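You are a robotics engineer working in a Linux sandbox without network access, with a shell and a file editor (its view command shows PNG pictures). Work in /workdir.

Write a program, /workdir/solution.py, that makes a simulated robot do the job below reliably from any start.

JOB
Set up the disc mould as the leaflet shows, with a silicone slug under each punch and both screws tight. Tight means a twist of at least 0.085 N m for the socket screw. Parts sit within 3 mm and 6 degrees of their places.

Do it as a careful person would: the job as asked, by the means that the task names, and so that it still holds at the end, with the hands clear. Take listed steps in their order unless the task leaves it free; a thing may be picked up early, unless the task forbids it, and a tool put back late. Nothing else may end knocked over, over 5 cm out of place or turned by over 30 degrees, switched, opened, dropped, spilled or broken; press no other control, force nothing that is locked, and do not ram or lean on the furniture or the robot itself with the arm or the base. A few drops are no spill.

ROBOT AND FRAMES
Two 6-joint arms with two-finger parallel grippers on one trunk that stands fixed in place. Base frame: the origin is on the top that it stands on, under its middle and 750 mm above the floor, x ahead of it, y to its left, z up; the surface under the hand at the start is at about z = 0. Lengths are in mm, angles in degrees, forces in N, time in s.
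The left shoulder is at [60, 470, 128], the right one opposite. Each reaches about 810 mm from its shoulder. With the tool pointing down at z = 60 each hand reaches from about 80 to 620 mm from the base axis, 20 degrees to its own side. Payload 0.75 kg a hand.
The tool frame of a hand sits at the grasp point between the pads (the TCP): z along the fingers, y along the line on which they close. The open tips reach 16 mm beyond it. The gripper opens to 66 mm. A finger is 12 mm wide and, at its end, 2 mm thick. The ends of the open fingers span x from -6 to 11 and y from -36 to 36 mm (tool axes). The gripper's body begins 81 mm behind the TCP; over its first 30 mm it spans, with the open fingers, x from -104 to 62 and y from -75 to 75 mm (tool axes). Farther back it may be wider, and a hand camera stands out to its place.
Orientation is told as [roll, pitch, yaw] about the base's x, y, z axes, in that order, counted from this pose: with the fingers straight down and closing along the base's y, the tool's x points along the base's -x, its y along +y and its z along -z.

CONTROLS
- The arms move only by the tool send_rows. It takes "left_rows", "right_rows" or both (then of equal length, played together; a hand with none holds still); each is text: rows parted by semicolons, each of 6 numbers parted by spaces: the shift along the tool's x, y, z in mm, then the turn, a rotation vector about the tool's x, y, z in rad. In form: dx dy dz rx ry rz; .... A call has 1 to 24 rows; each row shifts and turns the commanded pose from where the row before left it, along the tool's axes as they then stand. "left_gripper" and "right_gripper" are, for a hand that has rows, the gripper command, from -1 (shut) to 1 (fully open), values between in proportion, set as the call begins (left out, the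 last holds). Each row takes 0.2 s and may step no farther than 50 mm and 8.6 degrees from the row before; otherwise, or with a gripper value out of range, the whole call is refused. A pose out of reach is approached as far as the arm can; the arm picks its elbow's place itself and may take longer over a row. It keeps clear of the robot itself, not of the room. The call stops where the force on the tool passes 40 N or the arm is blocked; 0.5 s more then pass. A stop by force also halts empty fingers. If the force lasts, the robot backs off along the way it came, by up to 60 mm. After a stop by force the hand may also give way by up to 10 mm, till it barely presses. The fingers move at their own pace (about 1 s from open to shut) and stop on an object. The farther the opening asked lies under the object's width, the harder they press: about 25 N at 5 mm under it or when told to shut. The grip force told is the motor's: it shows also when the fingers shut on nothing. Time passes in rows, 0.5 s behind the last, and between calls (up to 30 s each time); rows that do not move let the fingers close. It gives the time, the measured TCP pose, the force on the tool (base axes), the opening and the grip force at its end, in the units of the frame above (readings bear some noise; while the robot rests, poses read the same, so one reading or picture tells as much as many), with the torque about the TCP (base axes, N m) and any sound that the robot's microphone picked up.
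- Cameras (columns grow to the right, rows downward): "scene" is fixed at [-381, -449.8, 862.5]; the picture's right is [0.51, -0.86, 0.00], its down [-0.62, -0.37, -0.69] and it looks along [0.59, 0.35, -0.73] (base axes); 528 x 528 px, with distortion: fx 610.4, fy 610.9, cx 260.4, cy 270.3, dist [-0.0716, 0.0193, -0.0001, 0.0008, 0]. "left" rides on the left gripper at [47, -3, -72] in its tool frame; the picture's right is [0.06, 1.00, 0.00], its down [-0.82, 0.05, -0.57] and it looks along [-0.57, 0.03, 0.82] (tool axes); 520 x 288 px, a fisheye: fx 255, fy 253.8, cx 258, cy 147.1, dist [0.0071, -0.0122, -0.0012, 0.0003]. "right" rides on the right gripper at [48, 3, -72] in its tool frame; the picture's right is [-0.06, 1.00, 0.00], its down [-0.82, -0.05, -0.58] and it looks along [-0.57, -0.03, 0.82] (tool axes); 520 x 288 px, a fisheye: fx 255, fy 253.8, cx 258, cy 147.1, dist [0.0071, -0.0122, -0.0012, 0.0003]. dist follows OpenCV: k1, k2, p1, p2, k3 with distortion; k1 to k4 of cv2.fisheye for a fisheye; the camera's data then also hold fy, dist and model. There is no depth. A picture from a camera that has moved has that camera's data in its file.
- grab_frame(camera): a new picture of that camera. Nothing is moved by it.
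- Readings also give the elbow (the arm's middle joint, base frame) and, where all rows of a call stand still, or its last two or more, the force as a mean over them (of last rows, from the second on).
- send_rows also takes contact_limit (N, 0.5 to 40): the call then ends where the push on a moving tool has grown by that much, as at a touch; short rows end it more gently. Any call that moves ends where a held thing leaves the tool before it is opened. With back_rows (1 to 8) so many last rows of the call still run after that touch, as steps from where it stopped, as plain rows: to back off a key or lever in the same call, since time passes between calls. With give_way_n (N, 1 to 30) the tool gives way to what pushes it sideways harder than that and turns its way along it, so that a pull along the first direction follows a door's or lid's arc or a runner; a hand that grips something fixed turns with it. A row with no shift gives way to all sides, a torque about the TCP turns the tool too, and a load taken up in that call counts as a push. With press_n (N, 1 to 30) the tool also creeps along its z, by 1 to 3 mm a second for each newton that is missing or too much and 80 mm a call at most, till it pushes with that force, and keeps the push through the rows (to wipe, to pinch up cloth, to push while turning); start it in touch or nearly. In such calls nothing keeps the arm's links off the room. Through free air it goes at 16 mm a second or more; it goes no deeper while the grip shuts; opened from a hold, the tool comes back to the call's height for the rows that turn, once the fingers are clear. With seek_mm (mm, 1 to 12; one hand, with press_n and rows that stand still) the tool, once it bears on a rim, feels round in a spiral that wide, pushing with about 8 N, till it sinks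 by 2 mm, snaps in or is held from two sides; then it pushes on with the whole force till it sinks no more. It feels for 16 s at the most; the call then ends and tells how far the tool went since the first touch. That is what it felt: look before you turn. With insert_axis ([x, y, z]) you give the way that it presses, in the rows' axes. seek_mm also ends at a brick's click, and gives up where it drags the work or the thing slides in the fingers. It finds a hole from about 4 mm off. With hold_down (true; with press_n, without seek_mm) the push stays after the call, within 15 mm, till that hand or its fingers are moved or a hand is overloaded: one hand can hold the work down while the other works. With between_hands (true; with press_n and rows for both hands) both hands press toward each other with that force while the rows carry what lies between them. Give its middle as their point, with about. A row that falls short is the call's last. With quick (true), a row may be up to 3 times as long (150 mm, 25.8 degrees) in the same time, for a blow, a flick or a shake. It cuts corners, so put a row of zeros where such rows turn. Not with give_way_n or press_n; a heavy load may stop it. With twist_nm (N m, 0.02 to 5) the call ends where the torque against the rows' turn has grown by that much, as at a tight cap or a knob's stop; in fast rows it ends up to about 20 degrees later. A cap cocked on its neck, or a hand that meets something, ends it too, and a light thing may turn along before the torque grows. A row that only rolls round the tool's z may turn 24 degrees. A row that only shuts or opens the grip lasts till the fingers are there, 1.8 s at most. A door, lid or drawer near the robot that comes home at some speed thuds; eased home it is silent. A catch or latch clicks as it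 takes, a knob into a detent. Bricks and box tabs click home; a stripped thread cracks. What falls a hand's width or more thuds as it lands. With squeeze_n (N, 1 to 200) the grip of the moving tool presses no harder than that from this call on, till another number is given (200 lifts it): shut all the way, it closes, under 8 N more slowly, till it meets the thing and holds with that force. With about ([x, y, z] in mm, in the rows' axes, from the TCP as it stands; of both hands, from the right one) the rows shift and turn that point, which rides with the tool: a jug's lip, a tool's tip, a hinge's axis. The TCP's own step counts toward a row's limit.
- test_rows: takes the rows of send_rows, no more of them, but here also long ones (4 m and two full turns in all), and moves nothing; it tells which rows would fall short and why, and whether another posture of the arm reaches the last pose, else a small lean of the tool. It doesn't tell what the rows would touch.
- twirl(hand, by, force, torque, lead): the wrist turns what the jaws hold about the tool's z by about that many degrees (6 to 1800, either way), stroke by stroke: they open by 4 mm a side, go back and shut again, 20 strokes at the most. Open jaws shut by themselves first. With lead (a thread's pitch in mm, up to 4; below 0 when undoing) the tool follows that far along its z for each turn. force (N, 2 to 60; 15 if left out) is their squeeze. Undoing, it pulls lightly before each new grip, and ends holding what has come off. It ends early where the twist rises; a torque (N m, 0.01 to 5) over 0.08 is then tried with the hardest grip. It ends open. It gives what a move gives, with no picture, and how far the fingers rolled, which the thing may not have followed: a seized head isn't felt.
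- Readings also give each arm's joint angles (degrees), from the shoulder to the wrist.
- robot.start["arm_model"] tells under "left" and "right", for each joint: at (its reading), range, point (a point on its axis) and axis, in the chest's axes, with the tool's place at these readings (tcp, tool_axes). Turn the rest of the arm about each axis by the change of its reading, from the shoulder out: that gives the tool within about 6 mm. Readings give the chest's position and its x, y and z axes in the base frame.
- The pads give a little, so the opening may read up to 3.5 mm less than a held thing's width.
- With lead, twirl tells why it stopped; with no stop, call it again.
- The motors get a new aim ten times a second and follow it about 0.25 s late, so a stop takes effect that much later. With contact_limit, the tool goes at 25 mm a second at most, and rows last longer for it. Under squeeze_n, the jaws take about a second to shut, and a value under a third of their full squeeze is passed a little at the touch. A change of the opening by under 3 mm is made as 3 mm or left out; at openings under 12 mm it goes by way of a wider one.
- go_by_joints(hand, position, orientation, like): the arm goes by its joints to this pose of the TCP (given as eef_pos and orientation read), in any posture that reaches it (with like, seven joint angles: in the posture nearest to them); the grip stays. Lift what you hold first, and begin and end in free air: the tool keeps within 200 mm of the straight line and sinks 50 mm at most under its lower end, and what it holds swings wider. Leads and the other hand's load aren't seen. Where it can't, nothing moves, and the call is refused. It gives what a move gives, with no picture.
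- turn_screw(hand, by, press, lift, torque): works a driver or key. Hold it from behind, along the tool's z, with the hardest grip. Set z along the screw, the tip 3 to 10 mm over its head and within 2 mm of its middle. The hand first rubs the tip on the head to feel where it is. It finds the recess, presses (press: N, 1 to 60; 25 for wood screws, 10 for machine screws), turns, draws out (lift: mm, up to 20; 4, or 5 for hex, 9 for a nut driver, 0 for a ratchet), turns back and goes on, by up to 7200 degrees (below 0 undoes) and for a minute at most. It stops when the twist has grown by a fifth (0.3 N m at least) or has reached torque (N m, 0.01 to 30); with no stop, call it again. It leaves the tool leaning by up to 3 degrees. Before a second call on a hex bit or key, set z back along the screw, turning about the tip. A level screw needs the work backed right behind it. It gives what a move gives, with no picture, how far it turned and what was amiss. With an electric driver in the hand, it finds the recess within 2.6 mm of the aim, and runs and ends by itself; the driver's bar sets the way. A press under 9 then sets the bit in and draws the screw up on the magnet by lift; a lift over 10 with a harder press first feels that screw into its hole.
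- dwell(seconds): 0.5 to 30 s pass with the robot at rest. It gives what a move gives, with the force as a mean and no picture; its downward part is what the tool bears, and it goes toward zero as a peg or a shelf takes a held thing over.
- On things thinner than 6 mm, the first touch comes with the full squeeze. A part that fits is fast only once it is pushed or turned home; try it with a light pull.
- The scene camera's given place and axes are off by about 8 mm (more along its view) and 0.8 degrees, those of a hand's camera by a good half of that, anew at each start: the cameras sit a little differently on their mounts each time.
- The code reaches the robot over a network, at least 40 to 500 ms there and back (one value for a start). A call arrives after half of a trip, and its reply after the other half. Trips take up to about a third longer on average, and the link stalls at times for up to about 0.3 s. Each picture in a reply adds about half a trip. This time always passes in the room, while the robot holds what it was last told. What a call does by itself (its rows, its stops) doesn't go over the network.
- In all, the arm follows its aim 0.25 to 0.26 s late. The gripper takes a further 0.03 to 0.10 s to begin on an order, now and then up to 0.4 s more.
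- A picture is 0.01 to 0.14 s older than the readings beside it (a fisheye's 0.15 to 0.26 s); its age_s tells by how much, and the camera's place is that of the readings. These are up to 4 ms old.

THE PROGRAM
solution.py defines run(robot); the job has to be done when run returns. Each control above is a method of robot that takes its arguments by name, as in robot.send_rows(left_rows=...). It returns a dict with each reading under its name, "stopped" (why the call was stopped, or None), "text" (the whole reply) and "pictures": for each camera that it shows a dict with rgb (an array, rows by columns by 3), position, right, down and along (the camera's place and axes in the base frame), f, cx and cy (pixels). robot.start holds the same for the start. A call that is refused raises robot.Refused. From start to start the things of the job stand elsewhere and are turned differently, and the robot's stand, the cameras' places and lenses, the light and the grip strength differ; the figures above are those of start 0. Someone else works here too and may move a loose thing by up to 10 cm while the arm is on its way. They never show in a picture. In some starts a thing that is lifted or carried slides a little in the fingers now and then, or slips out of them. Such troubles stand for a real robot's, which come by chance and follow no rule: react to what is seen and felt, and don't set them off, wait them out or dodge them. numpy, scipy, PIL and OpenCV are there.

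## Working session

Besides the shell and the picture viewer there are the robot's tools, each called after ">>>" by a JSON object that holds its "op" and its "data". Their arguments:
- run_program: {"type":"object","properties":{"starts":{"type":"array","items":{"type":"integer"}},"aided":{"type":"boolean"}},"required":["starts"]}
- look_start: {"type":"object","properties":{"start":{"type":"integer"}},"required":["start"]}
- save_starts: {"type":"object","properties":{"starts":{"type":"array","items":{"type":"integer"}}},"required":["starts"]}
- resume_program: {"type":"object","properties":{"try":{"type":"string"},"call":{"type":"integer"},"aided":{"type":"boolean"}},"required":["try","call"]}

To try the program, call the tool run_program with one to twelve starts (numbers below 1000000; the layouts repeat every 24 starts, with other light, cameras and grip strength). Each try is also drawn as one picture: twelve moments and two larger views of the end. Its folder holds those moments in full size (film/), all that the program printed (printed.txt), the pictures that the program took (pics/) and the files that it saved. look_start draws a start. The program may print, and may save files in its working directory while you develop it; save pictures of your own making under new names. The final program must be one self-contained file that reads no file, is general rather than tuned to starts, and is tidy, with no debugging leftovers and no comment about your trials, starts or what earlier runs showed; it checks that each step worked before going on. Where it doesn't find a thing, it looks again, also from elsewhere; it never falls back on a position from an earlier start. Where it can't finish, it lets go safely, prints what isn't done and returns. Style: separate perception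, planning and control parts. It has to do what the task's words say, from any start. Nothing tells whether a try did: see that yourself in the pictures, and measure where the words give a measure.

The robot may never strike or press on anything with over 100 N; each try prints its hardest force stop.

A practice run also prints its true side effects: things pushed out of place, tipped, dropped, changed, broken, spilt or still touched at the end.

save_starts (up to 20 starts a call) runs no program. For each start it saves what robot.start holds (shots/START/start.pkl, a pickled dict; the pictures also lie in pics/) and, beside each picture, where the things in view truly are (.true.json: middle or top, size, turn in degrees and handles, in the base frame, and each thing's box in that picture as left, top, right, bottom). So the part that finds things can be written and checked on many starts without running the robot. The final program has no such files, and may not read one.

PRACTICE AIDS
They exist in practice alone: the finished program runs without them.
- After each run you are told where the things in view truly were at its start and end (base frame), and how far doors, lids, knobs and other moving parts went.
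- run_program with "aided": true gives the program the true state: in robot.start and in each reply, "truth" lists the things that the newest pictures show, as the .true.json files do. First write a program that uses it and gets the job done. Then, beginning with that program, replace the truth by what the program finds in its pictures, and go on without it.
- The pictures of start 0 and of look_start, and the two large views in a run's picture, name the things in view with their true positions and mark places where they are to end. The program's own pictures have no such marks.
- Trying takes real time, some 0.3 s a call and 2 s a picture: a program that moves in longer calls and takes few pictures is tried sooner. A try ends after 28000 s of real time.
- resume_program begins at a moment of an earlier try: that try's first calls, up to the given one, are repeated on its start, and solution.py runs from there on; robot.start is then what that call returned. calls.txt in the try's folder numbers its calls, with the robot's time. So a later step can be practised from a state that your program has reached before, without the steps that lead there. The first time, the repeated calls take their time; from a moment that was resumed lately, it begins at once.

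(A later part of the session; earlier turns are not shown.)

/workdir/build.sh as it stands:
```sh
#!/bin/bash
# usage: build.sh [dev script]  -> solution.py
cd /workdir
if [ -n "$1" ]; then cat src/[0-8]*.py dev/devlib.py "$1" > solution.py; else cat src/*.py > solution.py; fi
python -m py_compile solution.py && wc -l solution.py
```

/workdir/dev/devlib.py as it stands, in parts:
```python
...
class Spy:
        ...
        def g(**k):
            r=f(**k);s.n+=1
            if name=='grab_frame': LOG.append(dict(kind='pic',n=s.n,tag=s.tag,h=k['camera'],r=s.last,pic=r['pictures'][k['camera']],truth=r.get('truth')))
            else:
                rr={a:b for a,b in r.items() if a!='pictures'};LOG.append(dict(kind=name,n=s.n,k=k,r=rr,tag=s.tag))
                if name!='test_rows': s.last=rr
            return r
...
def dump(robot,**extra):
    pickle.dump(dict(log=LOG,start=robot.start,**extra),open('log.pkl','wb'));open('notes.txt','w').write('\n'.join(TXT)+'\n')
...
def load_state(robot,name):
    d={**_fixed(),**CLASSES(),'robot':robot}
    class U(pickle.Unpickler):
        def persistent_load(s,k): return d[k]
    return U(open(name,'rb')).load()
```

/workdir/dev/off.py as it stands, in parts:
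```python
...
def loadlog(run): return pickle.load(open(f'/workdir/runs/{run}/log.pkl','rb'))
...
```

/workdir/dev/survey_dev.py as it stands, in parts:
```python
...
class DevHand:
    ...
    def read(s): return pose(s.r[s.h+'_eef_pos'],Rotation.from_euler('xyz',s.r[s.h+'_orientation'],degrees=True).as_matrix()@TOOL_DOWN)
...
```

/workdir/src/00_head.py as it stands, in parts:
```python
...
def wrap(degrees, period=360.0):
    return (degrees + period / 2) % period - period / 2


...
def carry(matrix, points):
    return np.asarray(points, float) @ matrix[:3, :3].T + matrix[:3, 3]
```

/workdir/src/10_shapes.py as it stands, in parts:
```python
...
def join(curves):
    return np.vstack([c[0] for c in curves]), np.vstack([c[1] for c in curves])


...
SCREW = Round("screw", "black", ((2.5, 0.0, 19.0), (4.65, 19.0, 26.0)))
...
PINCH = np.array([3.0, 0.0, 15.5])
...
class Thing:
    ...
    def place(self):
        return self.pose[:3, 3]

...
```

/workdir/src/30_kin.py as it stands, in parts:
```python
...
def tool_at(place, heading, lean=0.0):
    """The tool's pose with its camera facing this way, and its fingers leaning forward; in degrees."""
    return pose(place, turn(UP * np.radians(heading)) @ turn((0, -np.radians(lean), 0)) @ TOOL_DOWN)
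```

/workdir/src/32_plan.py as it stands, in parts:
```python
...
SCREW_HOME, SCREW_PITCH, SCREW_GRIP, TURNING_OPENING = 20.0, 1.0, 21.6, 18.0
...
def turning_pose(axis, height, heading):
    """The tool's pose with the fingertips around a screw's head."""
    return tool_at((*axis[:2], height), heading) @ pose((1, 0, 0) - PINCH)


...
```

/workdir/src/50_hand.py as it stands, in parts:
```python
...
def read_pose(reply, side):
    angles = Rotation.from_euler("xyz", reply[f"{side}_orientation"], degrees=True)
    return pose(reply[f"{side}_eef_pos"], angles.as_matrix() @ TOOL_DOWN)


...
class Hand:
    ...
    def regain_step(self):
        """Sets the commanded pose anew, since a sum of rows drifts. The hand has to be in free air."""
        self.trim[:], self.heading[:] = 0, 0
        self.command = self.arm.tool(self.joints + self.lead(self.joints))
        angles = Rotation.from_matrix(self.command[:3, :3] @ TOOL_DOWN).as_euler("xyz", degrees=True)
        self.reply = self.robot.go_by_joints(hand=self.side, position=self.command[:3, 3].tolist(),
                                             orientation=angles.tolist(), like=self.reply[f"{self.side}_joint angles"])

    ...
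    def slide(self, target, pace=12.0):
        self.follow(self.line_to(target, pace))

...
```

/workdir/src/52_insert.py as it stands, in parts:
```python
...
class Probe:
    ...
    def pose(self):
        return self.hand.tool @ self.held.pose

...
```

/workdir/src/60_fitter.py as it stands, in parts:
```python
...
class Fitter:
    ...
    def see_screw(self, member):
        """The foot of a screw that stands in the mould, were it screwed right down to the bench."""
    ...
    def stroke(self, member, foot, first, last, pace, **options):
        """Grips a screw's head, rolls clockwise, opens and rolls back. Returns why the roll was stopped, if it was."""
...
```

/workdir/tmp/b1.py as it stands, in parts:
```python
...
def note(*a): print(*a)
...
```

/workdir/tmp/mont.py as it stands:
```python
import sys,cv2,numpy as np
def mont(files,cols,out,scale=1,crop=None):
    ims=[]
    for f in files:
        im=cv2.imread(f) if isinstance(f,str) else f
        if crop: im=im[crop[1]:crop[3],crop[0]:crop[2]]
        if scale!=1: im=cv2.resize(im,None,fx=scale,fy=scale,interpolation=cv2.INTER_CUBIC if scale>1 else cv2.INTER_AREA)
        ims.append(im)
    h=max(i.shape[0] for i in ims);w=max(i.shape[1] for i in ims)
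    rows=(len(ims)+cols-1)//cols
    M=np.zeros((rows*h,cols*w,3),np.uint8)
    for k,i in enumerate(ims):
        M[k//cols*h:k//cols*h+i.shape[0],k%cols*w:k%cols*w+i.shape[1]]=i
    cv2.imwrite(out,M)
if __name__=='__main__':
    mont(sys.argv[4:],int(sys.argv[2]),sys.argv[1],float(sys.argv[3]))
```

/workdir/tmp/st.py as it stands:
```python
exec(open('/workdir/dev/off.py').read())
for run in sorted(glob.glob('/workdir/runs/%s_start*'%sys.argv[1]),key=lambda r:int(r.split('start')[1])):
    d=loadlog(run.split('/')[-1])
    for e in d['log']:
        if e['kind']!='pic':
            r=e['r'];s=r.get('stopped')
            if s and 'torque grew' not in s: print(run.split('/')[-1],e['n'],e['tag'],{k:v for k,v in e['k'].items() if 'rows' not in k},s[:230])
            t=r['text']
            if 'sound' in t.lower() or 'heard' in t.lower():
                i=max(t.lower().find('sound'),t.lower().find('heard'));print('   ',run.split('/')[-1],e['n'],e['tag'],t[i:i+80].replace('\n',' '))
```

```bash
cd /workdir && for s in 1 3 4 5 6 7 8 9 10 11 12; do echo "--- $s"; grep "==\|sunk to\|check\|TROUB" runs/026_start$s/notes.txt | awk '/==/{printf "\n%s %s %s:",$1,$3,$4;next} /sunk to/{printf " s%s",$4;next} /TROUB/{printf " T@%s",$1;next} /check/{match($0,/\[\(.*\)\]|\[\]$/); t=substr($0,RSTART,RLENGTH); printf " c%s",$3; n++; if(n%2==0) printf " %s",t}' | cut -c1-120 | grep "screw\|slug\|punch"; done
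```

```text
--- 1
266 4 screw: s25.9 c0.90 c0.84 [([26.0, 52.0], 0, -75.0)]
306 5 screw: s25.9 c0.88 c0.84 [([26.0, 52.0], 0, -130.0)]
558 6 slug: s43.3 c0.50 c0.50 [([30.0, 41.0], 0, -102.0)]
616 7 slug: s45.2 c0.53 c0.57 [([30.0, 41.0], 0, -84.0)]
651 8 slug: s46.1 c0.00 c0.60 [([30.0, 41.0], 0, -149.0)]
726 9 punch: s41.7 c0.85 c0.77 [([41.0, 68.0], 0, -123.0)]
761 10 punch: s41.1 c0.81 c0.73 [([41.0, 68.0], 0, -61.0)]
793 11 punch: s41.8 c0.87 c0.82 [([41.0, 68.0], 0, -91.0)]
--- 3
281 4 screw: s28.2 c0.27 c0.29 []
322 5 screw: s26.4 c0.79 c0.82 []
636 6 slug: s46.3 c0.44 c0.55 [([30.0, 41.0], 0, -12.0)]
702 7 slug: s46.1 c0.58 c0.51 [([30.0, 41.0], 0, -167.0)]
736 8 slug: s46.2 c0.52 c0.53 [([30.0, 41.0], 0, -94.0)]
785 9 punch: s40.5 c0.79 c0.83 [([41.0, 68.0], 0, -69.0)]
823 10 punch: s40.6 c0.81 c0.84 [([41.0, 68.0], 0, -106.0)]
857 11 punch: s41.2 c0.86 c0.76 [([41.0, 68.0], 0, -75.0)]
--- 4
240 4 screw: s27.9 c0.86 c0.85 [([26.0, 52.0], 0, -49.0)]
281 5 screw: s26.8 c0.87 c0.81 []
549 6 slug: s45.9 c0.62 c0.57 [([30.0, 41.0], 0, -73.0)]
582 7 slug: s46.1 c0.59 c0.60 [([30.0, 41.0], 0, -92.0)]
615 8 slug: s43.6 c0.65 c0.57 [([30.0, 41.0], 0, -114.0)]
646 9 punch: s41.1 c0.80 c0.85 [([41.0, 68.0], 0, -81.0)]
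679 10 punch: s41.4 c0.87 c0.78 [([41.0, 68.0], 0, -35.0)]
712 11 punch: s41.5 c0.94 c0.82 [([41.0, 68.0], 0, -40.0)]
--- 5
250 4 screw: s27.8 c0.87 c0.78 []
288 5 screw: s27.3 c0.86 c0.80 [([26.0, 52.0], 0, -92.0)]
511 6 slug: s42.7 c0.60 c0.58 [([30.0, 41.0], 0, -67.0)]
547 7 slug: s44.9 c0.61 c0.58 [([30.0, 41.0], 0, -51.0)]
612 8 slug: s43.9 c0.58 c0.00 [([30.0, 41.0], 0, -118.0)]
648 9 punch: s41.7 c0.86 c0.71 [([41.0, 68.0], 0, -52.0)]
678 10 punch: s42.0 c0.79 c0.80 [([41.0, 68.0], 0, -95.0)]
713 11 punch: s41.8 c0.91 c0.85 [([41.0, 68.0], 0, -69.0)]
--- 6
271 4 screw: s26.0 c0.81 c0.85 [([26.0, 52.0], 0, -49.0)]
307 5 screw: s25.3 c0.89 c0.89 []
562 6 slug: s45.2 c0.56 c0.55 [([30.0, 41.0], 0, -48.0)]
592 7 slug: T@592 T@622 T@652 T@682
685 8 slug: T@685 T@715 T@745 T@775
778 9 punch: s41.2 c0.78 c0.81 [([41.0, 68.0], 0, -77.0)]
826 10 punch: s38.3 c0.48 c0.51 [([34.0, 61.0], 0, -89.0)]
857 11 punch: s39.0 c0.46 c0.48 [([34.0, 61.0], 0, -8.0)]
--- 7
260 4 screw: s26.9 c0.40 c0.67 [([26.0, 55.0], 14, -79.0)]
299 5 screw: s27.7 c0.87 c0.92 []
566 6 slug: s45.2 c0.56 c0.48 [([30.0, 41.0], 0, -72.0)]
602 7 slug: s43.5 c0.61 c0.51 [([30.0, 41.0], 0, -115.0)]
634 8 slug: s42.0 c0.54 c0.52 [([30.0, 41.0], 0, -54.0)]
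667 9 punch: s41.4 c0.86 c0.80 [([41.0, 68.0], 0, -27.0)]
702 10 punch: s41.6 c0.89 c0.82 [([41.0, 68.0], 0, -120.0)]
735 11 punch: s40.3 c0.97 c0.86 [([41.0, 68.0], 0, -69.0)]
--- 8
254 4 screw: s27.0 c0.32 c0.43 [([25.0, 53.0], 12, -64.0)]
294 5 screw: s25.7 c0.83 c0.80 []
562 6 slug: s43.9 c0.61 c0.52 [([30.0, 41.0], 0, -94.0)]
592 7 slug: s46.9 c0.49 c0.55 [([30.0, 41.0], 0, -92.0)]
664 8 slug: s43.8 c0.57 c0.49 [([30.0, 41.0], 0, -92.0)]
696 9 punch: s40.4 c0.78 c0.85 [([41.0, 68.0], 0, -69.0)]
745 10 punch: s40.6 c0.76 c0.84 [([41.0, 68.0], 0, -71.0)]
802 11 punch: s39.6 c0.75 c0.76 [([41.0, 68.0], 0, -68.0)]
--- 9
275 4 screw: s25.3 c0.82 c0.80 [([26.0, 52.0], 0, -69.0)]
311 5 screw: s26.7 c0.83 c0.74 []
559 6 slug: s43.3 c0.57 c0.61 [([30.0, 41.0], 0, -103.0)]
593 7 slug: s46.3 c0.57 c0.57 [([30.0, 41.0], 0, -92.0)]
631 8 slug: T@631 T@661 T@691 T@721
724 9 punch: s41.9 c0.84 c0.84 [([41.0, 68.0], 0, -104.0)]
755 10 punch: s42.1 c0.92 c0.79 [([41.0, 68.0], 0, -103.0)]
897 11 punch: s38.9 c0.91 c0.53 [([34.0, 61.0], 0, -126.0)]
--- 10
253 4 screw: s27.8 c0.67 c0.69 [([25.0, 53.0], 12, -48.0)]
293 5 screw: s26.9 c0.87 c0.89 []
584 6 slug: s45.4 c0.62 c0.51 [([30.0, 41.0], 0, -36.0)]
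616 7 slug: s44.0 c0.71 c0.57 [([30.0, 41.0], 0, -54.0)]
649 8 slug: s44.6 c0.75 c0.52 [([30.0, 41.0], 0, -7.0)]
695 9 punch: T@701 T@735 s41.9 c0.85 c0.84 [([41.0, 68.0], 0, -120.0)]
820 10 punch: s42.1 c0.91 c0.81 [([41.0, 68.0], 0, -151.0)]
854 11 punch: T@931
--- 11
250 4 screw: s25.9 c0.80 c0.84 [([26.0, 52.0], 0, -64.0)]
285 5 screw: s26.0 c0.85 c0.71 []
546 6 slug: s46.1 c0.61 c0.00 [([30.0, 41.0], 0, -48.0)]
582 7 slug: s45.3 c0.57 c0.55 [([30.0, 41.0], 0, -102.0)]
628 8 slug: T@640 T@682 T@724 T@766
769 9 punch: s41.2 c0.89 c0.83 [([41.0, 68.0], 0, -127.0)]
800 10 punch: s40.9 c0.85 c0.79 [([41.0, 68.0], 0, -98.0)]
838 11 punch: s38.1 c0.87 c0.44 [([34.0, 61.0], 0, -54.0)]
--- 12
236 4 screw: s26.9 c0.85 c0.81 []
273 5 screw: s28.4 c0.84 c0.74 [([26.0, 52.0], 0, -75.0)]
528 6 slug: s42.1 c0.57 c0.53 [([30.0, 41.0], 0, -57.0)]
565 7 slug: s43.2 c0.56 c0.53 [([30.0, 41.0], 0, -67.0)]
595 8 slug: T@797 T@1047 T@1273 T@1316
1319 9 punch: s41.1 c0.79 c0.81 [([41.0, 68.0], 0, -72.0)]
1353 10 punch: s40.9 c0.79 c0.81 [([41.0, 68.0], 0, -5.0)]
1388 11 punch: s37.5 c0.80 c0.86 [([34.0, 61.0], 0, -82.0)]
```

```bash
cd /workdir && for s in 7 8 10 5; do echo "--- $s"; awk '/== 4 screw/,/== 6 slug/' runs/026_start$s/notes.txt | grep -v "  gap\|group\|spare\|target\|held" | cut -c1-150 | sed 's/{.quick.: True}/Q/; s/{.twist_nm.: 0.07}/T/; s/stopped in row//'; done
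```

```text
--- 7
 260 == 4 screw
 262  take screw right 0 45.0 [ 308.85 -216.84   13.  ]
 274   shut 8.6 32.9 [ 0.54 -1.41  0.02]
 281   peck (0, 0) [ 0.06 -0.41  9.1  -0.36  0.15  0.01]
 294      sunk 2.9 lag 5.2 10.7
 294   sunk to 26.9
 297   check 0.40 0.71 [-0.23  0.38  9.47 -1.78 -1.01 -0.  ] [([26.0, 55.0], 14, -79.0)]
 299   check 0.67 0.73 [-0.13  0.03  9.06  0.06 -1.09  0.  ] [([26.0, 55.0], 14, -79.0)]
 299 == 5 screw
 299  take screw right 0 45.0 [ 310.08 -258.82   13.  ]
 308   shut 8.6 33.0 [ 0.32 -0.16  1.94]
 315   peck (0, 0) [ 0.13  1.88  9.68 -0.38 -0.1  -0.14]
 327      sunk 3.7 lag 3.5 13.2
 327   sunk to 27.7
 330   check 0.87 0.69 [ 0.14  0.05 -0.04 -0.47  0.13 -0.  ] []
 332   check 0.92 0.65 [ 0.05  0.   -0.8   0.07  0.1  -0.  ] []
 332 == tighten
 333  turn right 196.43784580584617 -43.56215419415385
 336   screw 0.36 0.67 [-0.21  0.01 -0.27] 26.0 [([26.0, 54.0], 14, -81.0)]
 339   stroke Q (8.6, 33.1) 8.6 lag 0.25 turned 240 None
 347   stroke Q (8.6, 33.2) 8.6 lag 0.63 turned 239 None
 352   stroke Q (8.6, 32.9) 8.6 lag 0.33 turned 240 None
 358   stroke Q (8.6, 33.5) 8.6 lag 0.14 turned 240 None
 364   stroke Q (8.6, 32.7) 8.6 lag 0.61 turned 239 None
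 369   screw 0.77 0.67 [ 0.31  0.31 -0.01] 22.66666666666666 [([23.0, 49.0], 0, 179.0)]
 375   stroke Q (8.0, 32.8) 7.7 lag 0.32 turned 239 None
 383   stroke Q (8.3, 32.8) 8.3 lag 0.34 turned 239 None
 391   stroke Q (8.3, 32.7) 8.3 lag 0.32 turned 240 None
 398   stroke Q (8.6, 33.0) 8.6 lag 0.62 turned 240 None
 403   screw 0.83 0.47 [ 0.17 -0.18  0.97] 20.0 [([21.0, 47.0], 0, -64.0)]
 410   stroke T (8.6, 32.9) 8.6 lag 0.62 turned 239 None
 418   stroke T (8.6, 32.4) 8.6 lag 0.00 turned 46  7 (right hand): the torque grew by the amount asked; the commanded 
 423   screw 0.89 0.47 [ 0.11 -0.01  0.4 ] 20.0 [([20.0, 46.0], 0, 15.0)]
 427   stroke {} (9.0, 32.8) 8.6 lag 1.56 turned 238 None
 432   screw 0.86 0.47 [0.14 0.03 0.34] 20.0 [([20.0, 46.0], 0, 9.0)]
 436   stroke {} (8.6, 32.7) 9.0 lag 1.08 turned 239 None
 441   screw 0.78 0.44 [0.11 0.01 0.19] 20.0 [([20.0, 46.0], 0, 6.0)]
 446   stroke {} (8.6, 33.1) 8.6 lag 1.44 turned 238 None
 451   screw 0.77 0.47 [0.05 0.03 0.34] 20.0 [([20.0, 46.0], 0, 3.0)]
 452 == tighten
 453  turn right 198.98771930484054 -41.01228069515945
 456   screw 0.78 0.67 [0.11 0.03 0.43] 26.0 []
 461   stroke Q (8.6, 32.1) 8.6 lag 0.38 turned 239 None
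 468   stroke Q (8.6, 32.9) 8.3 lag 0.54 turned 239 None
 473   stroke Q (8.3, 33.4) 8.3 lag 0.47 turned 239 None
 481   stroke Q (8.3, 33.2) 8.3 lag 0.43 turned 239 None
 489   stroke Q (8.3, 32.7) 8.3 lag -0.02 turned 239 None
 494   screw 0.81 0.67 [ 0.06 -0.07  0.23] 22.66666666666666 []
 497   stroke Q (8.3, 32.7) 8.3 lag 0.38 turned 239 None
 503   stroke Q (8.3, 33.0) 8.3 lag 0.49 turned 239 None
 510   stroke Q (8.3, 32.7) 8.3 lag 0.30 turned 239 None
 516   stroke Q (8.3, 33.0) 8.3 lag 0.41 turned 239 None
 521   screw 0.82 0.46 [-0.02 -0.11  0.57] 20.0 []
 527   stroke T (8.3, 32.7) 8.3 lag 0.00 turned 78  12 (right hand): the torque grew by the amount asked; the commanded
 532   screw 0.83 0.46 [ 0.09 -0.08  0.44] 20.0 []
 537   stroke {} (8.6, 33.0) 8.6 lag 0.25 turned 239 None
 542   screw 0.78 0.46 [ 0.1  -0.15  0.61] 20.0 []
 548   stroke {} (8.6, 32.6) 9.0 lag 0.98 turned 239 None
 553   screw 0.80 0.46 [ 0.11 -0.16  0.66] 20.0 []
 560   stroke {} (8.6, 32.7) 9.0 lag 0.92 turned 239 None
 565   screw 0.78 0.46 [ 0.01 -0.1   0.6 ] 20.0 []
 566 == 6 slug
--- 8
 254 == 4 screw
 256  take screw right 8 45.0 [ 296.23 -181.72   13.  ]
 266   shut 8.7 33.2 [0.22 0.23 0.48]
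 273   peck (0, 0) [-0.61 -0.09 10.88 -0.43  0.11  0.52]
 289      sunk 3.0 lag 5.3 10.0
 289   sunk to 27.0
 292   check 0.32 0.64 [-0.    0.08  0.96 -0.4  -0.19  0.  ] [([25.0, 53.0], 12, -64.0)]
 294   check 0.43 0.77 [ 0.13  0.18 11.42 -0.86  0.1  -0.  ] [([25.0, 53.0], 12, -64.0)]
 294 == 5 screw
 294  take screw right 0 45.0 [ 295.56 -223.72   13.  ]
 306   shut 8.7 33.3 [-0.04  0.85  0.33]
 313   peck (0, 0) [ 0.25  0.58 10.   -0.59  0.16 -0.07]
 329      sunk 1.7 lag 4.6 12.3
 329   sunk to 25.7
 332   check 0.83 0.67 [ 0.07  0.05  0.14 -0.31 -0.14  0.  ] []
 334   check 0.80 0.64 [ 0.01 -0.02 -0.99  0.21 -0.42 -0.  ] []
 334 == tighten
 337  turn left 43.590059773425295 -196.4099402265747
 340   screw 0.26 0.67 [0.1  0.21 0.23] 26.0 [([25.0, 53.0], 12, -55.0)]
 346   stroke Q (7.8, 33.6) 7.8 lag 0.27 turned 239 None
 354   stroke Q (8.4, 33.1) 8.4 lag 0.42 turned 239 None
 361   stroke Q (8.4, 32.8) 8.4 lag 0.45 turned 239 None
 367   stroke Q (8.4, 33.0) 8.4 lag 0.28 turned 239 None
 372   stroke Q (8.4, 32.8) 8.4 lag 0.08 turned 240 None
 377   screw 0.81 0.67 [-0.15  0.1   0.1 ] 22.66666666666666 [([23.0, 49.0], 0, -165.0)]
 383   stroke Q (8.4, 32.9) 8.4 lag 0.35 turned 239 None
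 388   stroke Q (8.4, 32.8) 8.4 lag 0.50 turned 239 None
 396   stroke Q (8.4, 32.8) 8.4 lag 0.34 turned 239 None
 404   stroke Q (7.8, 32.9) 7.8 lag 1.26 turned 238 None
 409   screw 0.86 0.47 [-0.    0.03  0.26] 20.0 [([20.0, 46.0], 0, -42.0)]
 414   stroke T (8.4, 32.6) 8.4 lag -0.00 turned 3  3 (left hand): the torque grew by the amount asked; the commanded p
 419   screw 0.87 0.47 [-0.    0.07  0.23] 20.0 [([20.0, 46.0], 0, -42.0)]
 424   stroke {} (8.4, 33.0) 8.4 lag 0.60 turned 239 None
 429   screw 0.82 0.47 [0.02 0.01 0.36] 20.0 [([20.0, 46.0], 0, -45.0)]
 434   stroke {} (8.4, 32.7) 8.4 lag 1.23 turned 238 None
 439   screw 0.84 0.47 [-0.04  0.05  0.34] 20.0 [([20.0, 46.0], 0, -47.0)]
 445   stroke {} (8.4, 32.8) 8.4 lag 0.69 turned 239 None
 450   screw 0.84 0.47 [0.02 0.03 0.27] 20.0 [([20.0, 46.0], 0, -49.0)]
 451 == tighten
 454  turn right 194.93827394014227 -45.06172605985775
 458   screw 0.76 0.67 [-0.27  0.   -0.4 ] 26.0 []
 462   stroke Q (8.7, 32.9) 8.7 lag 0.58 turned 239 None
 469   stroke Q (8.7, 32.5) 8.7 lag 0.52 turned 239 None
 476   stroke Q (8.4, 33.3) 8.4 lag 0.60 turned 239 None
 482   stroke Q (8.4, 33.5) 8.4 lag 0.37 turned 239 None
 487   stroke Q (8.4, 33.4) 8.4 lag 0.51 turned 239 None
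 492   screw 0.66 0.65 [-0.07 -0.07 -0.49] 22.66666666666666 []
 498   stroke Q (7.8, 33.3) 7.8 lag 0.33 turned 239 None
 503   stroke Q (8.4, 32.7) 8.4 lag 0.54 turned 239 None
 508   stroke Q (8.4, 32.6) 8.4 lag 0.75 turned 239 None
 513   stroke Q (8.4, 32.9) 8.7 lag 1.34 turned 238 None
 518   screw 0.81 0.42 [-0.24  0.19 -0.35] 20.0 []
 524   stroke T (8.7, 33.0) 8.7 lag 0.00 turned 2  2 (right hand): the torque grew by the amount asked; the commanded p
 529   screw 0.70 0.42 [-0.25  0.1  -0.28] 20.0 []
 535   stroke {} (8.7, 33.3) 7.8 lag 2.38 turned 237 None
 540   screw 0.77 0.41 [-0.23  0.09 -0.31] 20.0 []
 546   stroke {} (8.1, 33.0) 0.0 lag 0.00 turned 109  16 (right hand): the force on the tool passed its limit at 40 N (the readin
 551   screw 0.77 0.42 [-0.24  0.14 -0.39] 20.0 []
 556   stroke {} (8.4, 32.7) 8.4 lag 1.36 turned 238 None
 561   screw 0.75 0.41 [-0.32  0.12 -0.29] 20.0 []
 562 == 6 slug
--- 10
 253 == 4 screw
 255  take screw right 0 45.0 [ 279.1 -232.    13. ]
 264   shut 8.7 33.3 [-0.34  0.49  0.82]
 271   peck (0, 0) [ 0.63  0.58  7.86 -0.57  0.22  0.23]
 288      sunk 3.8 lag 5.5 8.6
 288   sunk to 27.8
 291   check 0.67 0.67 [-0.26  0.52  6.08 -1.93 -0.76 -0.  ] [([25.0, 53.0], 12, -48.0)]
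 293   check 0.69 0.65 [-0.57 -0.06  4.47  0.1  -2.62  0.  ] [([25.0, 53.0], 12, -48.0)]
 293 == 5 screw
 293  take screw right 0 45.0 [ 280.2  -273.99   13.  ]
 301   shut 8.5 32.6 [ 0.01 -1.28 -2.09]
 308   peck (0, 0) [ 1.3   0.36  9.2  -0.3   0.11 -0.04]
 324      sunk 2.9 lag 3.6 11.5
 324   sunk to 26.9
 327   check 0.87 0.69 [ 0.24  0.15 -0.53 -0.53  0.74 -0.  ] []
 329   check 0.89 0.64 [ 0.11 -0.07 -1.12  0.32  0.14 -0.  ] []
 329 == tighten
 332  turn left 43.442712752496746 -196.55728724750327
 335   screw 0.42 0.67 [-0.05  0.29  0.21] 26.0 [([25.0, 53.0], 14, -60.0)]
 341   stroke Q (8.5, 32.9) 8.5 lag 0.16 turned 239 None
 348   stroke Q (8.5, 33.1) 8.5 lag 0.39 turned 239 None
 354   stroke Q (8.5, 33.3) 8.5 lag 0.72 turned 239 None
 362   stroke Q (8.5, 33.1) 8.5 lag 0.31 turned 239 None
 370   stroke Q (8.5, 32.9) 8.5 lag 0.45 turned 239 None
 375   screw 0.89 0.68 [-0.04  0.16  0.66] 22.66666666666666 [([24.0, 50.0], 0, -157.0)]
 381   stroke Q (8.5, 32.6) 8.5 lag 0.07 turned 240 None
 388   stroke Q (8.4, 33.2) 8.4 lag 0.53 turned 239 None
 396   stroke Q (8.5, 32.3) 8.5 lag 0.35 turned 239 None
 403   stroke Q (8.5, 32.8) 8.5 lag 0.21 turned 240 None
 408   screw 0.81 0.48 [-0.18  0.04  0.89] 20.0 [([21.0, 47.0], 0, -36.0)]
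 414   stroke T (8.5, 32.9) 8.5 lag 0.81 turned 239 None
 422   stroke T (8.5, 33.1) 8.5 lag 1.36 turned 238 None
 429   stroke T (8.5, 33.5) 8.7 lag -0.00 turned 3  3 (left hand): the torque grew by the amount asked; the commanded p
 434   screw 0.89 0.47 [0.16 0.09 0.13] 20.0 [([20.0, 46.0], 0, -154.0)]
 438   stroke {} (8.5, 33.7) 8.4 lag 1.47 turned 238 None
 443   screw 0.87 0.47 [0.1  0.08 0.3 ] 20.0 [([20.0, 46.0], 0, -158.0)]
 448   stroke {} (8.4, 33.2) 8.2 lag 1.06 turned 239 None
 453   screw 0.89 0.47 [0.11 0.09 0.21] 20.0 [([20.0, 46.0], 0, -160.0)]
 460   stroke {} (8.2, 33.3) 8.2 lag 1.31 turned 238 None
 465   screw 0.87 0.47 [0.11 0.1  0.31] 20.0 [([20.0, 46.0], 0, -162.0)]
 466 == tighten
 469  turn right 193.3181630024992 -46.68183699750081
 473   screw 0.74 0.67 [0.   0.05 0.25] 26.0 []
 479   stroke Q (8.5, 32.8) 8.5 lag 0.62 turned 239 None
 486   stroke Q (8.5, 33.3) 8.5 lag 0.32 turned 239 None
 493   stroke Q (8.5, 32.9) 8.4 lag 0.42 turned 239 None
 499   stroke Q (8.4, 32.7) 8.5 lag 0.14 turned 240 None
 505   stroke Q (8.5, 33.1) 8.5 lag 0.23 turned 240 None
 510   screw 0.71 0.67 [ 0.12 -0.11  0.29] 22.66666666666666 []
 516   stroke Q (8.2, 33.2) 8.2 lag 0.64 turned 239 None
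 524   stroke Q (8.5, 33.1) 8.5 lag 0.60 turned 239 None
 532   stroke Q (8.5, 33.0) 8.5 lag 0.64 turned 239 None
 537   stroke Q (8.4, 32.8) 8.4 lag 0.54 turned 239 None
 542   screw 0.76 0.47 [0.17 0.01 0.29] 20.0 []
 548   stroke T (8.4, 33.6) 8.7 lag 0.00 turned 18  3 (right hand): the torque grew by the amount asked; the commanded 
 553   screw 0.75 0.47 [0.13 0.07 0.26] 20.0 []
 558   stroke {} (8.2, 32.8) 8.4 lag 0.75 turned 239 None
 563   screw 0.77 0.47 [0.16 0.06 0.28] 20.0 []
 568   stroke {} (8.2, 32.2) 8.4 lag 0.73 turned 239 None
 573   screw 0.76 0.47 [0.11 0.07 0.23] 20.0 []
 578   stroke {} (8.4, 33.5) 8.5 lag 1.30 turned 238 None
 583   screw 0.75 0.47 [0.08 0.08 0.26] 20.0 []
 584 == 6 slug
--- 5
 250 == 4 screw
 252  take screw right 0 45.0 [ 295.41 -201.39   13.  ]
 261   shut 8.7 28.2 [-1.1  -0.83 -0.21]
 268   peck (0, 0) [ 0.74  0.35  8.63  1.69 -0.88  0.26]
 283      sunk 3.8 lag 5.5 11.3
 283   sunk to 27.8
 286   check 0.87 0.69 [ 0.12  0.17 -0.43 -0.57  0.75  0.  ] []
 288   check 0.78 0.64 [ 0.19  0.   -0.26 -0.25  0.77  0.  ] []
 288 == 5 screw
 288  take screw right 0 60.0 [ 294.05 -159.41   13.  ]
 298   shut 8.4 27.9 [ 0.39 -0.51  0.3 ]
 305   peck (0, 0) [-2.29 -2.58  7.79 -5.25  4.16  0.24]
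 321      sunk 3.3 lag 4.8 14.8
 321   sunk to 27.3
 324   check 0.86 0.67 [ 0.04  0.03 -1.3   0.15  0.54 -0.  ] [([26.0, 52.0], 0, -92.0)]
 326   check 0.80 0.65 [ 0.09 -0.12 -0.47  0.49  0.22 -0.  ] [([26.0, 52.0], 0, -92.0)]
 326 == tighten
 329  turn left 47.43109298420039 -192.5689070157996
 332   screw 0.89 0.67 [0.35 0.22 0.  ] 26.0 []
 338   stroke Q (8.7, 28.0) 8.7 lag 0.52 turned 239 None
 346   stroke Q (8.7, 28.3) 8.4 lag 0.33 turned 239 None
 351   stroke Q (8.4, 28.2) 8.4 lag 0.69 turned 239 None
 359   stroke Q (8.4, 27.9) 8.4 lag 0.87 turned 239 None
 365   stroke Q (8.4, 28.4) 8.4 lag 0.72 turned 239 None
 370   screw 0.85 0.67 [0.3  0.34 0.24] 22.66666666666666 []
 376   stroke Q (8.4, 28.0) 8.4 lag 0.63 turned 239 None
 382   stroke Q (8.4, 28.0) 8.4 lag 0.39 turned 239 None
 388   stroke Q (8.4, 28.8) 8.4 lag 0.63 turned 239 None
 394   stroke Q (8.4, 27.6) 8.4 lag 0.91 turned 239 None
 399   screw 0.86 0.48 [-0.11  0.18  0.8 ] 20.0 []
 403 TROUBLE the left arm was stopped:  2 (left hand): the force on the tool passed its limit at 40 N (the readings are from after the s
 406 == tighten
 409  turn right 184.2477398852773 -55.7522601147227
 412   screw 0.74 0.67 [-0.29  0.04 -0.46] 26.0 [([26.0, 52.0], 0, -92.0)]
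 416   stroke Q (8.4, 27.9) 8.4 lag 0.68 turned 239 None
 421   stroke Q (8.4, 27.9) 8.4 lag 0.67 turned 239 None
 427   stroke Q (8.4, 28.6) 8.4 lag 0.23 turned 240 None
 433   stroke Q (8.4, 28.0) 8.4 lag 0.55 turned 239 None
 438   stroke Q (8.4, 27.8) 8.4 lag 0.68 turned 239 None
 443   screw 0.76 0.67 [-0.33  0.02 -0.48] 22.66666666666666 [([23.0, 49.0], 0, 156.0)]
 447   stroke Q (8.4, 28.2) 8.4 lag 0.72 turned 239 None
 452   stroke Q (8.4, 27.6) 8.4 lag 0.49 turned 239 None
 458   stroke Q (8.4, 27.6) 8.4 lag 0.82 turned 239 None
 463   stroke Q (8.4, 27.9) 8.4 lag 0.79 turned 239 None
 468   screw 0.75 0.43 [ 0.11  0.07 -0.08] 20.0 [([20.0, 46.0], 0, -82.0)]
 473   stroke T (8.4, 27.4) 8.7 lag 0.00 turned 20  4 (right hand): the torque grew by the amount asked; the commanded 
 478   screw 0.85 0.43 [ 0.07  0.07 -0.05] 20.0 [([20.0, 46.0], 0, -88.0)]
 485   stroke {} (8.4, 28.1) 8.4 lag 1.22 turned 238 None
 490   screw 0.69 0.42 [ 0.11  0.13 -0.05] 20.0 [([20.0, 46.0], 0, -91.0)]
 495   stroke {} (8.4, 27.9) 8.4 lag 1.12 turned 239 None
 500   screw 0.77 0.42 [ 0.1   0.12 -0.1 ] 20.0 [([20.0, 46.0], 0, -94.0)]
 505   stroke {} (8.4, 27.9) 8.7 lag 0.60 turned 239 None
 510   screw 0.76 0.43 [ 0.15  0.12 -0.09] 20.0 [([20.0, 46.0], 0, -95.0)]
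 511 == 6 slug
```

```bash
cd /workdir && cat > tmp/sc.py <<'EOF'
exec(open('/workdir/dev/off.py').read())
for run in sorted(sum((glob.glob('/workdir/runs/%s_start*'%a) for a in sys.argv[1:]),[]),key=lambda r:int(r.split('start')[1])):
    d=loadlog(run.split('/')[-1]);H={};g=[]
    for e in d['log']:
        if e['kind']=='pic':
            for t in e['truth'] or []:
                if t['name']=='socket screw' and 30<t['centre'][2]<42:
                    k=t['centre'][1]>d['B'][1,3];v=(int(t['centre'][2]),int(t['yaw']),t['tilt'])
                    if not H.setdefault(k,[]) or H[k][-1]!=v:H[k].append(v)
        elif 'screw' in e['tag']:
            for h in('left','right'):
                if 7<e['r'][h+'_finger_gap']<10:g.append(e['r'][h+'_gripper_force'])
    print(run.split('/')[-1],'grip %.1f'%np.median(g) if g else '')
    for k,v in H.items():
        first=[x for x in v if x[0]==39 and x[2]==0];home=[x[1] for x in v if x[0]==33]
        print('    ',k,' '.join('%d/%d'%x[:2]+('t%d'%x[2] if x[2] else '') for x in v),'| past 6 turns:',[int(wrap(first[-1][1]-y)) for y in home] if first else '')
EOF
python tmp/sc.py 023 026
```

```text
023_start1 
026_start1 grip 26.0
     True 39/-75 36/-176 33/-51 33/-69 33/-75 33/-77 33/-79 | past 6 turns: [-24, -6, 0, 2, 4]
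     False 39/-130 33/-167 | past 6 turns: [37]
023_start2 
026_start2 
023_start3 
026_start3 grip 33.1
023_start4 grip 23.0
     True 39/-64 36/-170 33/-41 33/-69 | past 6 turns: [-23, 5]
026_start4 grip 23.0
     True 39/-49 36/-168 34/-37 33/123 33/121 33/119 33/118 | past 6 turns: [-172, -170, -168, -167]
     False 33/-89 | past 6 turns: 
023_start5 grip 27.9
     True 39/-76 36/163 33/-81 33/-144 33/-143 | past 6 turns: [5, 68, 67]
026_start5 grip 28.0
     False 39/-92 36/156 33/-82 33/-88 33/-91 33/-94 33/-95 | past 6 turns: [-10, -4, -1, 2, 3]
023_start6 
026_start6 grip 29.0
     True 39/-49 36/-178 33/-48 33/-52 33/-55 33/-57 33/-56 | past 6 turns: [-1, 3, 6, 8, 7]
023_start7 grip 33.0
     True 39/-70 36/175 33/-61 33/-94 | past 6 turns: [-9, 24]
026_start7 grip 33.0
     True 41/-79t14 40/-81t14 36/179 34/-64 33/15 33/9 33/6 33/3 | past 6 turns: 
023_start8 
026_start8 grip 33.0
     True 39/-64t12 39/-55t12 36/-165 33/-42 33/-45 33/-47 33/-49 33/-48 | past 6 turns: 
     False 33/-69 | past 6 turns: 
023_start9 
026_start9 grip 33.0
     True 39/-69 36/171 33/-76 33/-89 33/-94 33/-97 33/-99 | past 6 turns: [7, 20, 25, 28, 30]
     False 33/-81 | past 6 turns: 
023_start10 
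026_start10 grip 33.0
     True 39/-48t12 39/-60t14 37/-157 34/-36 33/-154 33/-158 33/-160 33/-162 33/-161 | past 6 turns: 
023_start11 grip 27.0
     True 39/-71 36/-170 33/-45 33/-110 33/-107 | past 6 turns: [-26, 39, 36]
026_start11 grip 27.0
     True 39/-64 36/-163 33/-37 33/-61 33/-64 33/-67 33/-71 33/-70 | past 6 turns: [-27, -3, 0, 3, 7, 6]
     False 39/-80 36/157 33/-76 33/-79 33/-81 33/-83 | past 6 turns: [-4, -1, 1, 3]
023_start12 grip 31.1
     False 39/7 36/-123 33/10 33/0 | past 6 turns: [-3, 7]
026_start12 grip 31.0
     False 39/-75 36/169 33/-65 33/-70 33/-75 33/-77 33/-74 | past 6 turns: [-10, -5, 0, 2, -1]
```

```bash
cd /workdir
awk '/== tighten/,/== 6 slug/' runs/026_start4/notes.txt | grep -v "group" | cut -c1-130 | sed 's/{.quick.: True}/Q/; s/{.twist_nm.: 0.07}/T/; s/stopped in row//'; sed -n 420,436p runs/026_start4/calls.txt | cut -c1-100; cp -r src tmp/src026
```

```text
 317 == tighten
 320  turn left 43.30699279818151 -196.6930072018185
 323   screw 0.89 0.67 [ 0.4   0.17 -0.1 ] 26.0 [([26.0, 52.0], 0, -49.0)]
 327   stroke Q (8.4, 22.8) 8.7 lag 0.31 turned 239 None
 332   stroke Q (8.7, 23.4) 8.7 lag 0.56 turned 239 None
 338   stroke Q (8.7, 22.8) 8.7 lag 0.50 turned 239 None
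 343   stroke Q (8.7, 23.0) 8.7 lag 0.20 turned 240 None
 349   stroke Q (8.7, 22.8) 8.4 lag 0.44 turned 239 None
 354   screw 0.88 0.67 [0.32 0.24 0.21] 22.66666666666666 [([23.0, 49.0], 0, -168.0)]
 360   stroke Q (8.4, 23.2) 8.7 lag 0.31 turned 239 None
 368   stroke Q (8.7, 23.0) 8.7 lag 0.32 turned 239 None
 374   stroke Q (8.7, 23.1) 8.7 lag 0.46 turned 239 None
 382   stroke Q (8.7, 23.2) 8.7 lag 0.33 turned 240 None
 387   screw 0.90 0.47 [0.28 0.17 0.15] 20.0 [([21.0, 47.0], 0, -37.0)]
 392   stroke T (8.7, 23.0) 8.7 lag 1.09 turned 239 None
 398   stroke T (8.7, 22.9) 8.7 lag -0.00 turned 24  4 (left hand): the torque grew by the amount a
 403   screw 0.81 0.43 [ 0.43  0.09 -0.07] 20.0 [([20.0, 46.0], 0, 123.0)]
 408   stroke {} (8.7, 22.7) 8.7 lag 0.63 turned 239 None
 413   screw 0.84 0.47 [0.41 0.12 0.08] 20.0 [([20.0, 46.0], 0, 121.0)]
 418   stroke {} (8.7, 23.0) 9.0 lag 0.58 turned 239 None
 423   screw 0.87 0.47 [0.38 0.14 0.12] 20.0 [([20.0, 46.0], 0, 119.0)]
 430   stroke {} (8.7, 23.3) 9.0 lag 0.65 turned 239 None
 435   screw 0.86 0.46 [0.35 0.12 0.09] 20.0 [([20.0, 46.0], 0, 118.0)]
 436 == tighten
 439  turn right 187.15155234330672 -52.84844765669327
 442   screw 0.77 0.64 [ 0.09  0.05 -0.11] 26.0 []
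 448   stroke Q (9.0, 23.0) 8.7 lag 0.69 turned 239 None
 453   stroke Q (8.7, 23.2) 8.7 lag 0.52 turned 239 None
 460   stroke Q (8.7, 22.9) 8.7 lag 0.67 turned 239 None
 467   stroke Q (8.7, 23.3) 8.7 lag 0.45 turned 239 None
 474   stroke Q (8.7, 22.8) 8.4 lag 0.35 turned 239 None
 479   screw 0.77 0.64 [ 0.09 -0.08 -0.15] 22.66666666666666 []
 485   stroke Q (8.4, 23.3) 8.4 lag 0.36 turned 239 None
 490   stroke Q (8.4, 22.6) 8.4 lag 0.46 turned 239 None
 495   stroke Q (8.4, 23.1) 8.4 lag 0.35 turned 239 None
 502   stroke Q (8.4, 23.0) 8.4 lag 0.56 turned 239 None
 507   screw 0.84 0.45 [ 0.2   0.01 -0.02] 20.0 []
 512   stroke T (8.1, 23.2) 8.1 lag 0.00 turned 9  3 (right hand): the torque grew by the amount as
 517   screw 0.78 0.42 [ 0.19  0.09 -0.04] 20.0 []
 522   stroke {} (8.4, 22.6) 8.4 lag 0.93 turned 239 None
 527   screw 0.81 0.42 [ 0.14  0.03 -0.11] 20.0 []
 532   stroke {} (8.4, 23.3) 8.4 lag 0.35 turned 239 None
 537   screw 0.81 0.42 [ 0.18  0.09 -0.23] 20.0 []
 543   stroke {} (8.4, 23.5) 8.4 lag 0.73 turned 239 None
 548   screw 0.78 0.42 [ 0.18  0.04 -0.11] 20.0 []
 549 == 6 slug
420 686.8 s send_rows
421 688.4 s send_rows
422 689.4 s go_by_joints
423 689.7 s grab_frame
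424 691.6 s send_rows
425 692.8 s send_rows
426 694.0 s send_rows
427 695.2 s send_rows
428 696.4 s send_rows
429 702.0 s send_rows
430 704.3 s send_rows
431 706.3 s send_rows
432 710.3 s send_rows
433 711.9 s send_rows
434 712.9 s go_by_joints
435 713.2 s grab_frame
436 715.4 s send_rows
```

```bash
cd /workdir && cat > dev/e12.py <<'EOF'
def run(robot):
    import traceback
    robot=Spy(robot);F=load_state(robot,'/workdir/runs/026_start4/state50.pkl')
    try:
        for h in F.hands.values(): h.reply=robot.start;h.command=read_pose(robot.start,h.side)
        bench=F.bench;m=[m for m in bench.mould.members if m.shape is SCREW][0];m.pose[2,3]=20.0
        hand=F.at_work=F.hands['left'];axis=carry(bench.mould.pose,m.place);first,last=43.3,-196.7
        def relook():
            hand.slide(turning_pose(axis,m.place[2]+SCREW_GRIP+15,first),8);hand.regain_step();return F.see_screw(m)
        foot=relook()
        for t in (0.03,0.03,0.04,0.05,0.06,0.07,0.08,0.09,0.10):
            F.stroke(m,foot,first,last,3,twist_nm=t);foot=relook()
        for name,dx,dz,pace in (('base',0,0,8),('x+',2,0,8),('x-',-2,0,8),('high',0,1.8,8),('fast',0,0,20),('base',0,0,4)):
            note('variant',name)
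            def tp(axis,height,heading): return tool_at((*axis[:2],height+dz),heading)@pose((1-dx,0,0)-PINCH)
            globals()['turning_pose']=tp
            for t in (0.085,0.10,0.115,0.13):
                s=F.stroke(m,foot,first,last,pace,twist_nm=t)
                if not s: break
            foot=relook()
    except Exception: note(traceback.format_exc());print('CRASH')
    finally: dump(robot,cal=(F.calibration.errors,F.calibration.mounts),B=F.bench.mould.pose)
EOF
./build.sh dev/e12.py; sed -n 383,388p runs/026_start4/calls.txt
```

```text
1920 solution.py
383 607.0 s send_rows
384 611.0 s send_rows
385 612.4 s send_rows
386 613.4 s go_by_joints
387 613.6 s grab_frame
388 615.8 s send_rows
```

>>> {"op": "resume_program", "data": {"try": "026_start4", "call": 386, "aided": true}}

```text
start 4: the program ran to its end; ended at 1077 s after 197 calls; force stops 0; side effects: none; picture: runs/027_start4/film.png
truly, at the start (base frame, mm): mould bolster middle [190.0, -39.0, 14.0], turned -77.0 degrees; cavity insert middle [-5.0, 119.0, 20.0], turned -94.0 degrees; silicone slug middle [154.0, -258.0, 6.0], turned -85.0 degrees; brass punch middle [95.0, -199.0, 14.0], turned -80.0 degrees; cavity insert middle [61.0, 94.0, 20.0], turned -80.0 degrees; silicone slug middle [94.0, -247.0, 6.0], turned -107.0 degrees; brass punch middle [108.0, -292.0, 14.0], turned -63.0 degrees; cavity insert middle [-5.0, 166.0, 20.0], turned -90.0 degrees; silicone slug middle [204.0, -313.0, 6.0], turned -122.0 degrees; brass punch middle [125.0, -354.0, 14.0], turned -83.0 degrees; retainer plate middle [136.0, 227.0, 6.0], turned -96.0 degrees; press plate middle [238.0, 187.0, 6.0], turned -110.0 degrees; guide pillar middle [301.0, -296.0, 44.0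], turned -87.0 degrees; guide pillar middle [304.0, -345.0, 44.0], turned -87.0 degrees; stem thermometer middle [307.0, -403.0, 28.0], turned -87.0 degrees; socket screw middle [296.0, -206.0, 26.0], turned -87.0 degrees
truly, at the end (base frame, mm): mould bolster middle [190.0, -39.0, 14.0], turned -77.0 degrees; cavity insert middle [179.0, 8.0, 30.0], turned -122.0 degrees; silicone slug middle [154.0, -258.0, 6.0], turned -85.0 degrees; brass punch middle [95.0, -199.0, 14.0], turned -80.0 degrees; cavity insert middle [196.0, -63.0, 30.0], turned -66.0 degrees; silicone slug middle [94.0, -247.0, 6.0], turned -107.0 degrees; brass punch middle [108.0, -292.0, 14.0], turned -63.0 degrees; cavity insert middle [187.0, -27.0, 30.0], turned -63.0 degrees; silicone slug middle [204.0, -313.0, 6.0], turned -122.0 degrees; brass punch middle [125.0, -354.0, 14.0], turned -83.0 degrees; retainer plate middle [187.0, -28.0, 34.0], turned -77.0 degrees; press plate middle [238.0, 187.0, 6.0], turned -110.0 degrees; guide pillar middle [301.0, -296.0, 44.0], turned -87.0 degrees; guide pillar middle [304.0, -345.0, 44.0], turned -87.0 degrees; stem thermometer middle [307.0, -403.0, 28.0], turned -87.0 degrees; socket screw middle [159.0, 36.0, 33.0], turned 109.0 degrees
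```

```bash
cd /workdir; grep -v group runs/027_start4/notes.txt | cut -c1-130 | sed 's/stopped in row//'
```

```text
   3   screw 0.85 0.47 [0.35 0.14 0.12] 20.0 [([21.0, 47.0], 0, -37.0)]
   8   stroke {'twist_nm': 0.03} (8.7, 23.2) 8.7 lag -0.00 turned 10  5 (left hand): the torque grew by the amount a
  13   screw 0.83 0.47 [0.4  0.18 0.13] 20.0 [([21.0, 47.0], 0, -47.0)]
  17   stroke {'twist_nm': 0.03} (8.4, 22.6) 8.4 lag -0.00 turned 5  3 (left hand): the torque grew by the amount as
  22   screw 0.82 0.47 [0.35 0.16 0.23] 20.0 [([21.0, 47.0], 0, -52.0)]
  29   stroke {'twist_nm': 0.04} (8.7, 22.6) 8.7 lag 0.87 turned 239 None
  34   screw 0.89 0.47 [0.04 0.2  0.65] 20.0 [([20.0, 46.0], 0, 125.0)]
  38   stroke {'twist_nm': 0.05} (8.4, 23.0) 8.4 lag -0.00 turned 4  3 (left hand): the torque grew by the amount as
  43   screw 0.91 0.47 [0.06 0.24 0.65] 20.0 [([20.0, 46.0], 0, 125.0)]
  47   stroke {'twist_nm': 0.06} (8.4, 23.3) 9.0 lag -0.00 turned 26  11 (left hand): the torque grew by the amount 
  52   screw 0.89 0.47 [0.05 0.19 0.62] 20.0 [([20.0, 46.0], 0, 124.0)]
  59   stroke {'twist_nm': 0.07} (8.4, 23.2) 8.7 lag 0.57 turned 239 None
  64   screw 0.89 0.47 [0.04 0.18 0.67] 20.0 [([20.0, 46.0], 0, 119.0)]
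  71   stroke {'twist_nm': 0.08} (8.7, 23.0) 9.0 lag 0.95 turned 239 None
  76   screw 0.83 0.47 [0.05 0.18 0.61] 20.0 [([20.0, 46.0], 0, 116.0)]
  83   stroke {'twist_nm': 0.09} (9.0, 22.4) 9.0 lag 0.68 turned 239 None
  88   screw 0.86 0.47 [0.07 0.21 0.64] 20.0 [([20.0, 46.0], 0, 114.0)]
  95   stroke {'twist_nm': 0.1} (9.0, 23.0) 9.0 lag 0.56 turned 239 None
 100   screw 0.89 0.47 [0.04 0.19 0.53] 20.0 [([20.0, 46.0], 0, 113.0)]
 100 variant base
 105   stroke {'twist_nm': 0.085} (8.7, 22.9) 9.0 lag 0.37 turned 239 None
 110   screw 0.85 0.47 [0.05 0.13 0.6 ] 20.0 [([20.0, 46.0], 0, 113.0)]
 110 variant x+
 115   stroke {'twist_nm': 0.085} (8.7, 22.7) 9.0 lag 0.23 turned 239 None
 120   screw 0.85 0.47 [0.02 0.13 0.64] 20.0 [([20.0, 46.0], 0, 112.0)]
 120 variant x-
 126   stroke {'twist_nm': 0.085} (9.0, 23.0) 0.0 lag -0.00 turned 195  3 (left hand): the held thing left the tool;
 135   stroke {'twist_nm': 0.1} (9.0, 23.1) 9.0 lag 0.88 turned 239 None
 140   screw 0.85 0.47 [0.02 0.22 0.69] 20.0 [([20.0, 46.0], 0, 110.0)]
 140 variant high
 146   stroke {'twist_nm': 0.085} (8.7, 22.6) 7.8 lag -0.00 turned 30  6 (left hand): the torque grew by the amount 
 155   stroke {'twist_nm': 0.1} (9.0, 23.0) 9.0 lag 0.86 turned 239 None
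 160   screw 0.87 0.47 [0.03 0.18 0.62] 20.0 [([20.0, 46.0], 0, 109.0)]
 160 variant fast
 164   stroke {'twist_nm': 0.085} (9.0, 22.5) 8.4 lag -0.00 turned 32  6 (left hand): the torque grew by the amount 
 172   stroke {'twist_nm': 0.1} (9.0, 23.0) 8.7 lag -0.00 turned 38  7 (left hand): the torque grew by the amount as
 181   stroke {'twist_nm': 0.115} (9.0, 23.6) 9.0 lag 0.83 turned 239 None
 186   screw 0.88 0.47 [0.03 0.21 0.66] 20.0 [([20.0, 46.0], 0, 109.0)]
 186 variant base
 192   stroke {'twist_nm': 0.085} (9.0, 22.5) 9.0 lag 0.86 turned 239 None
 197   screw 0.85 0.47 [0.04 0.15 0.72] 20.0 [([20.0, 46.0], 0, 109.0)]
```

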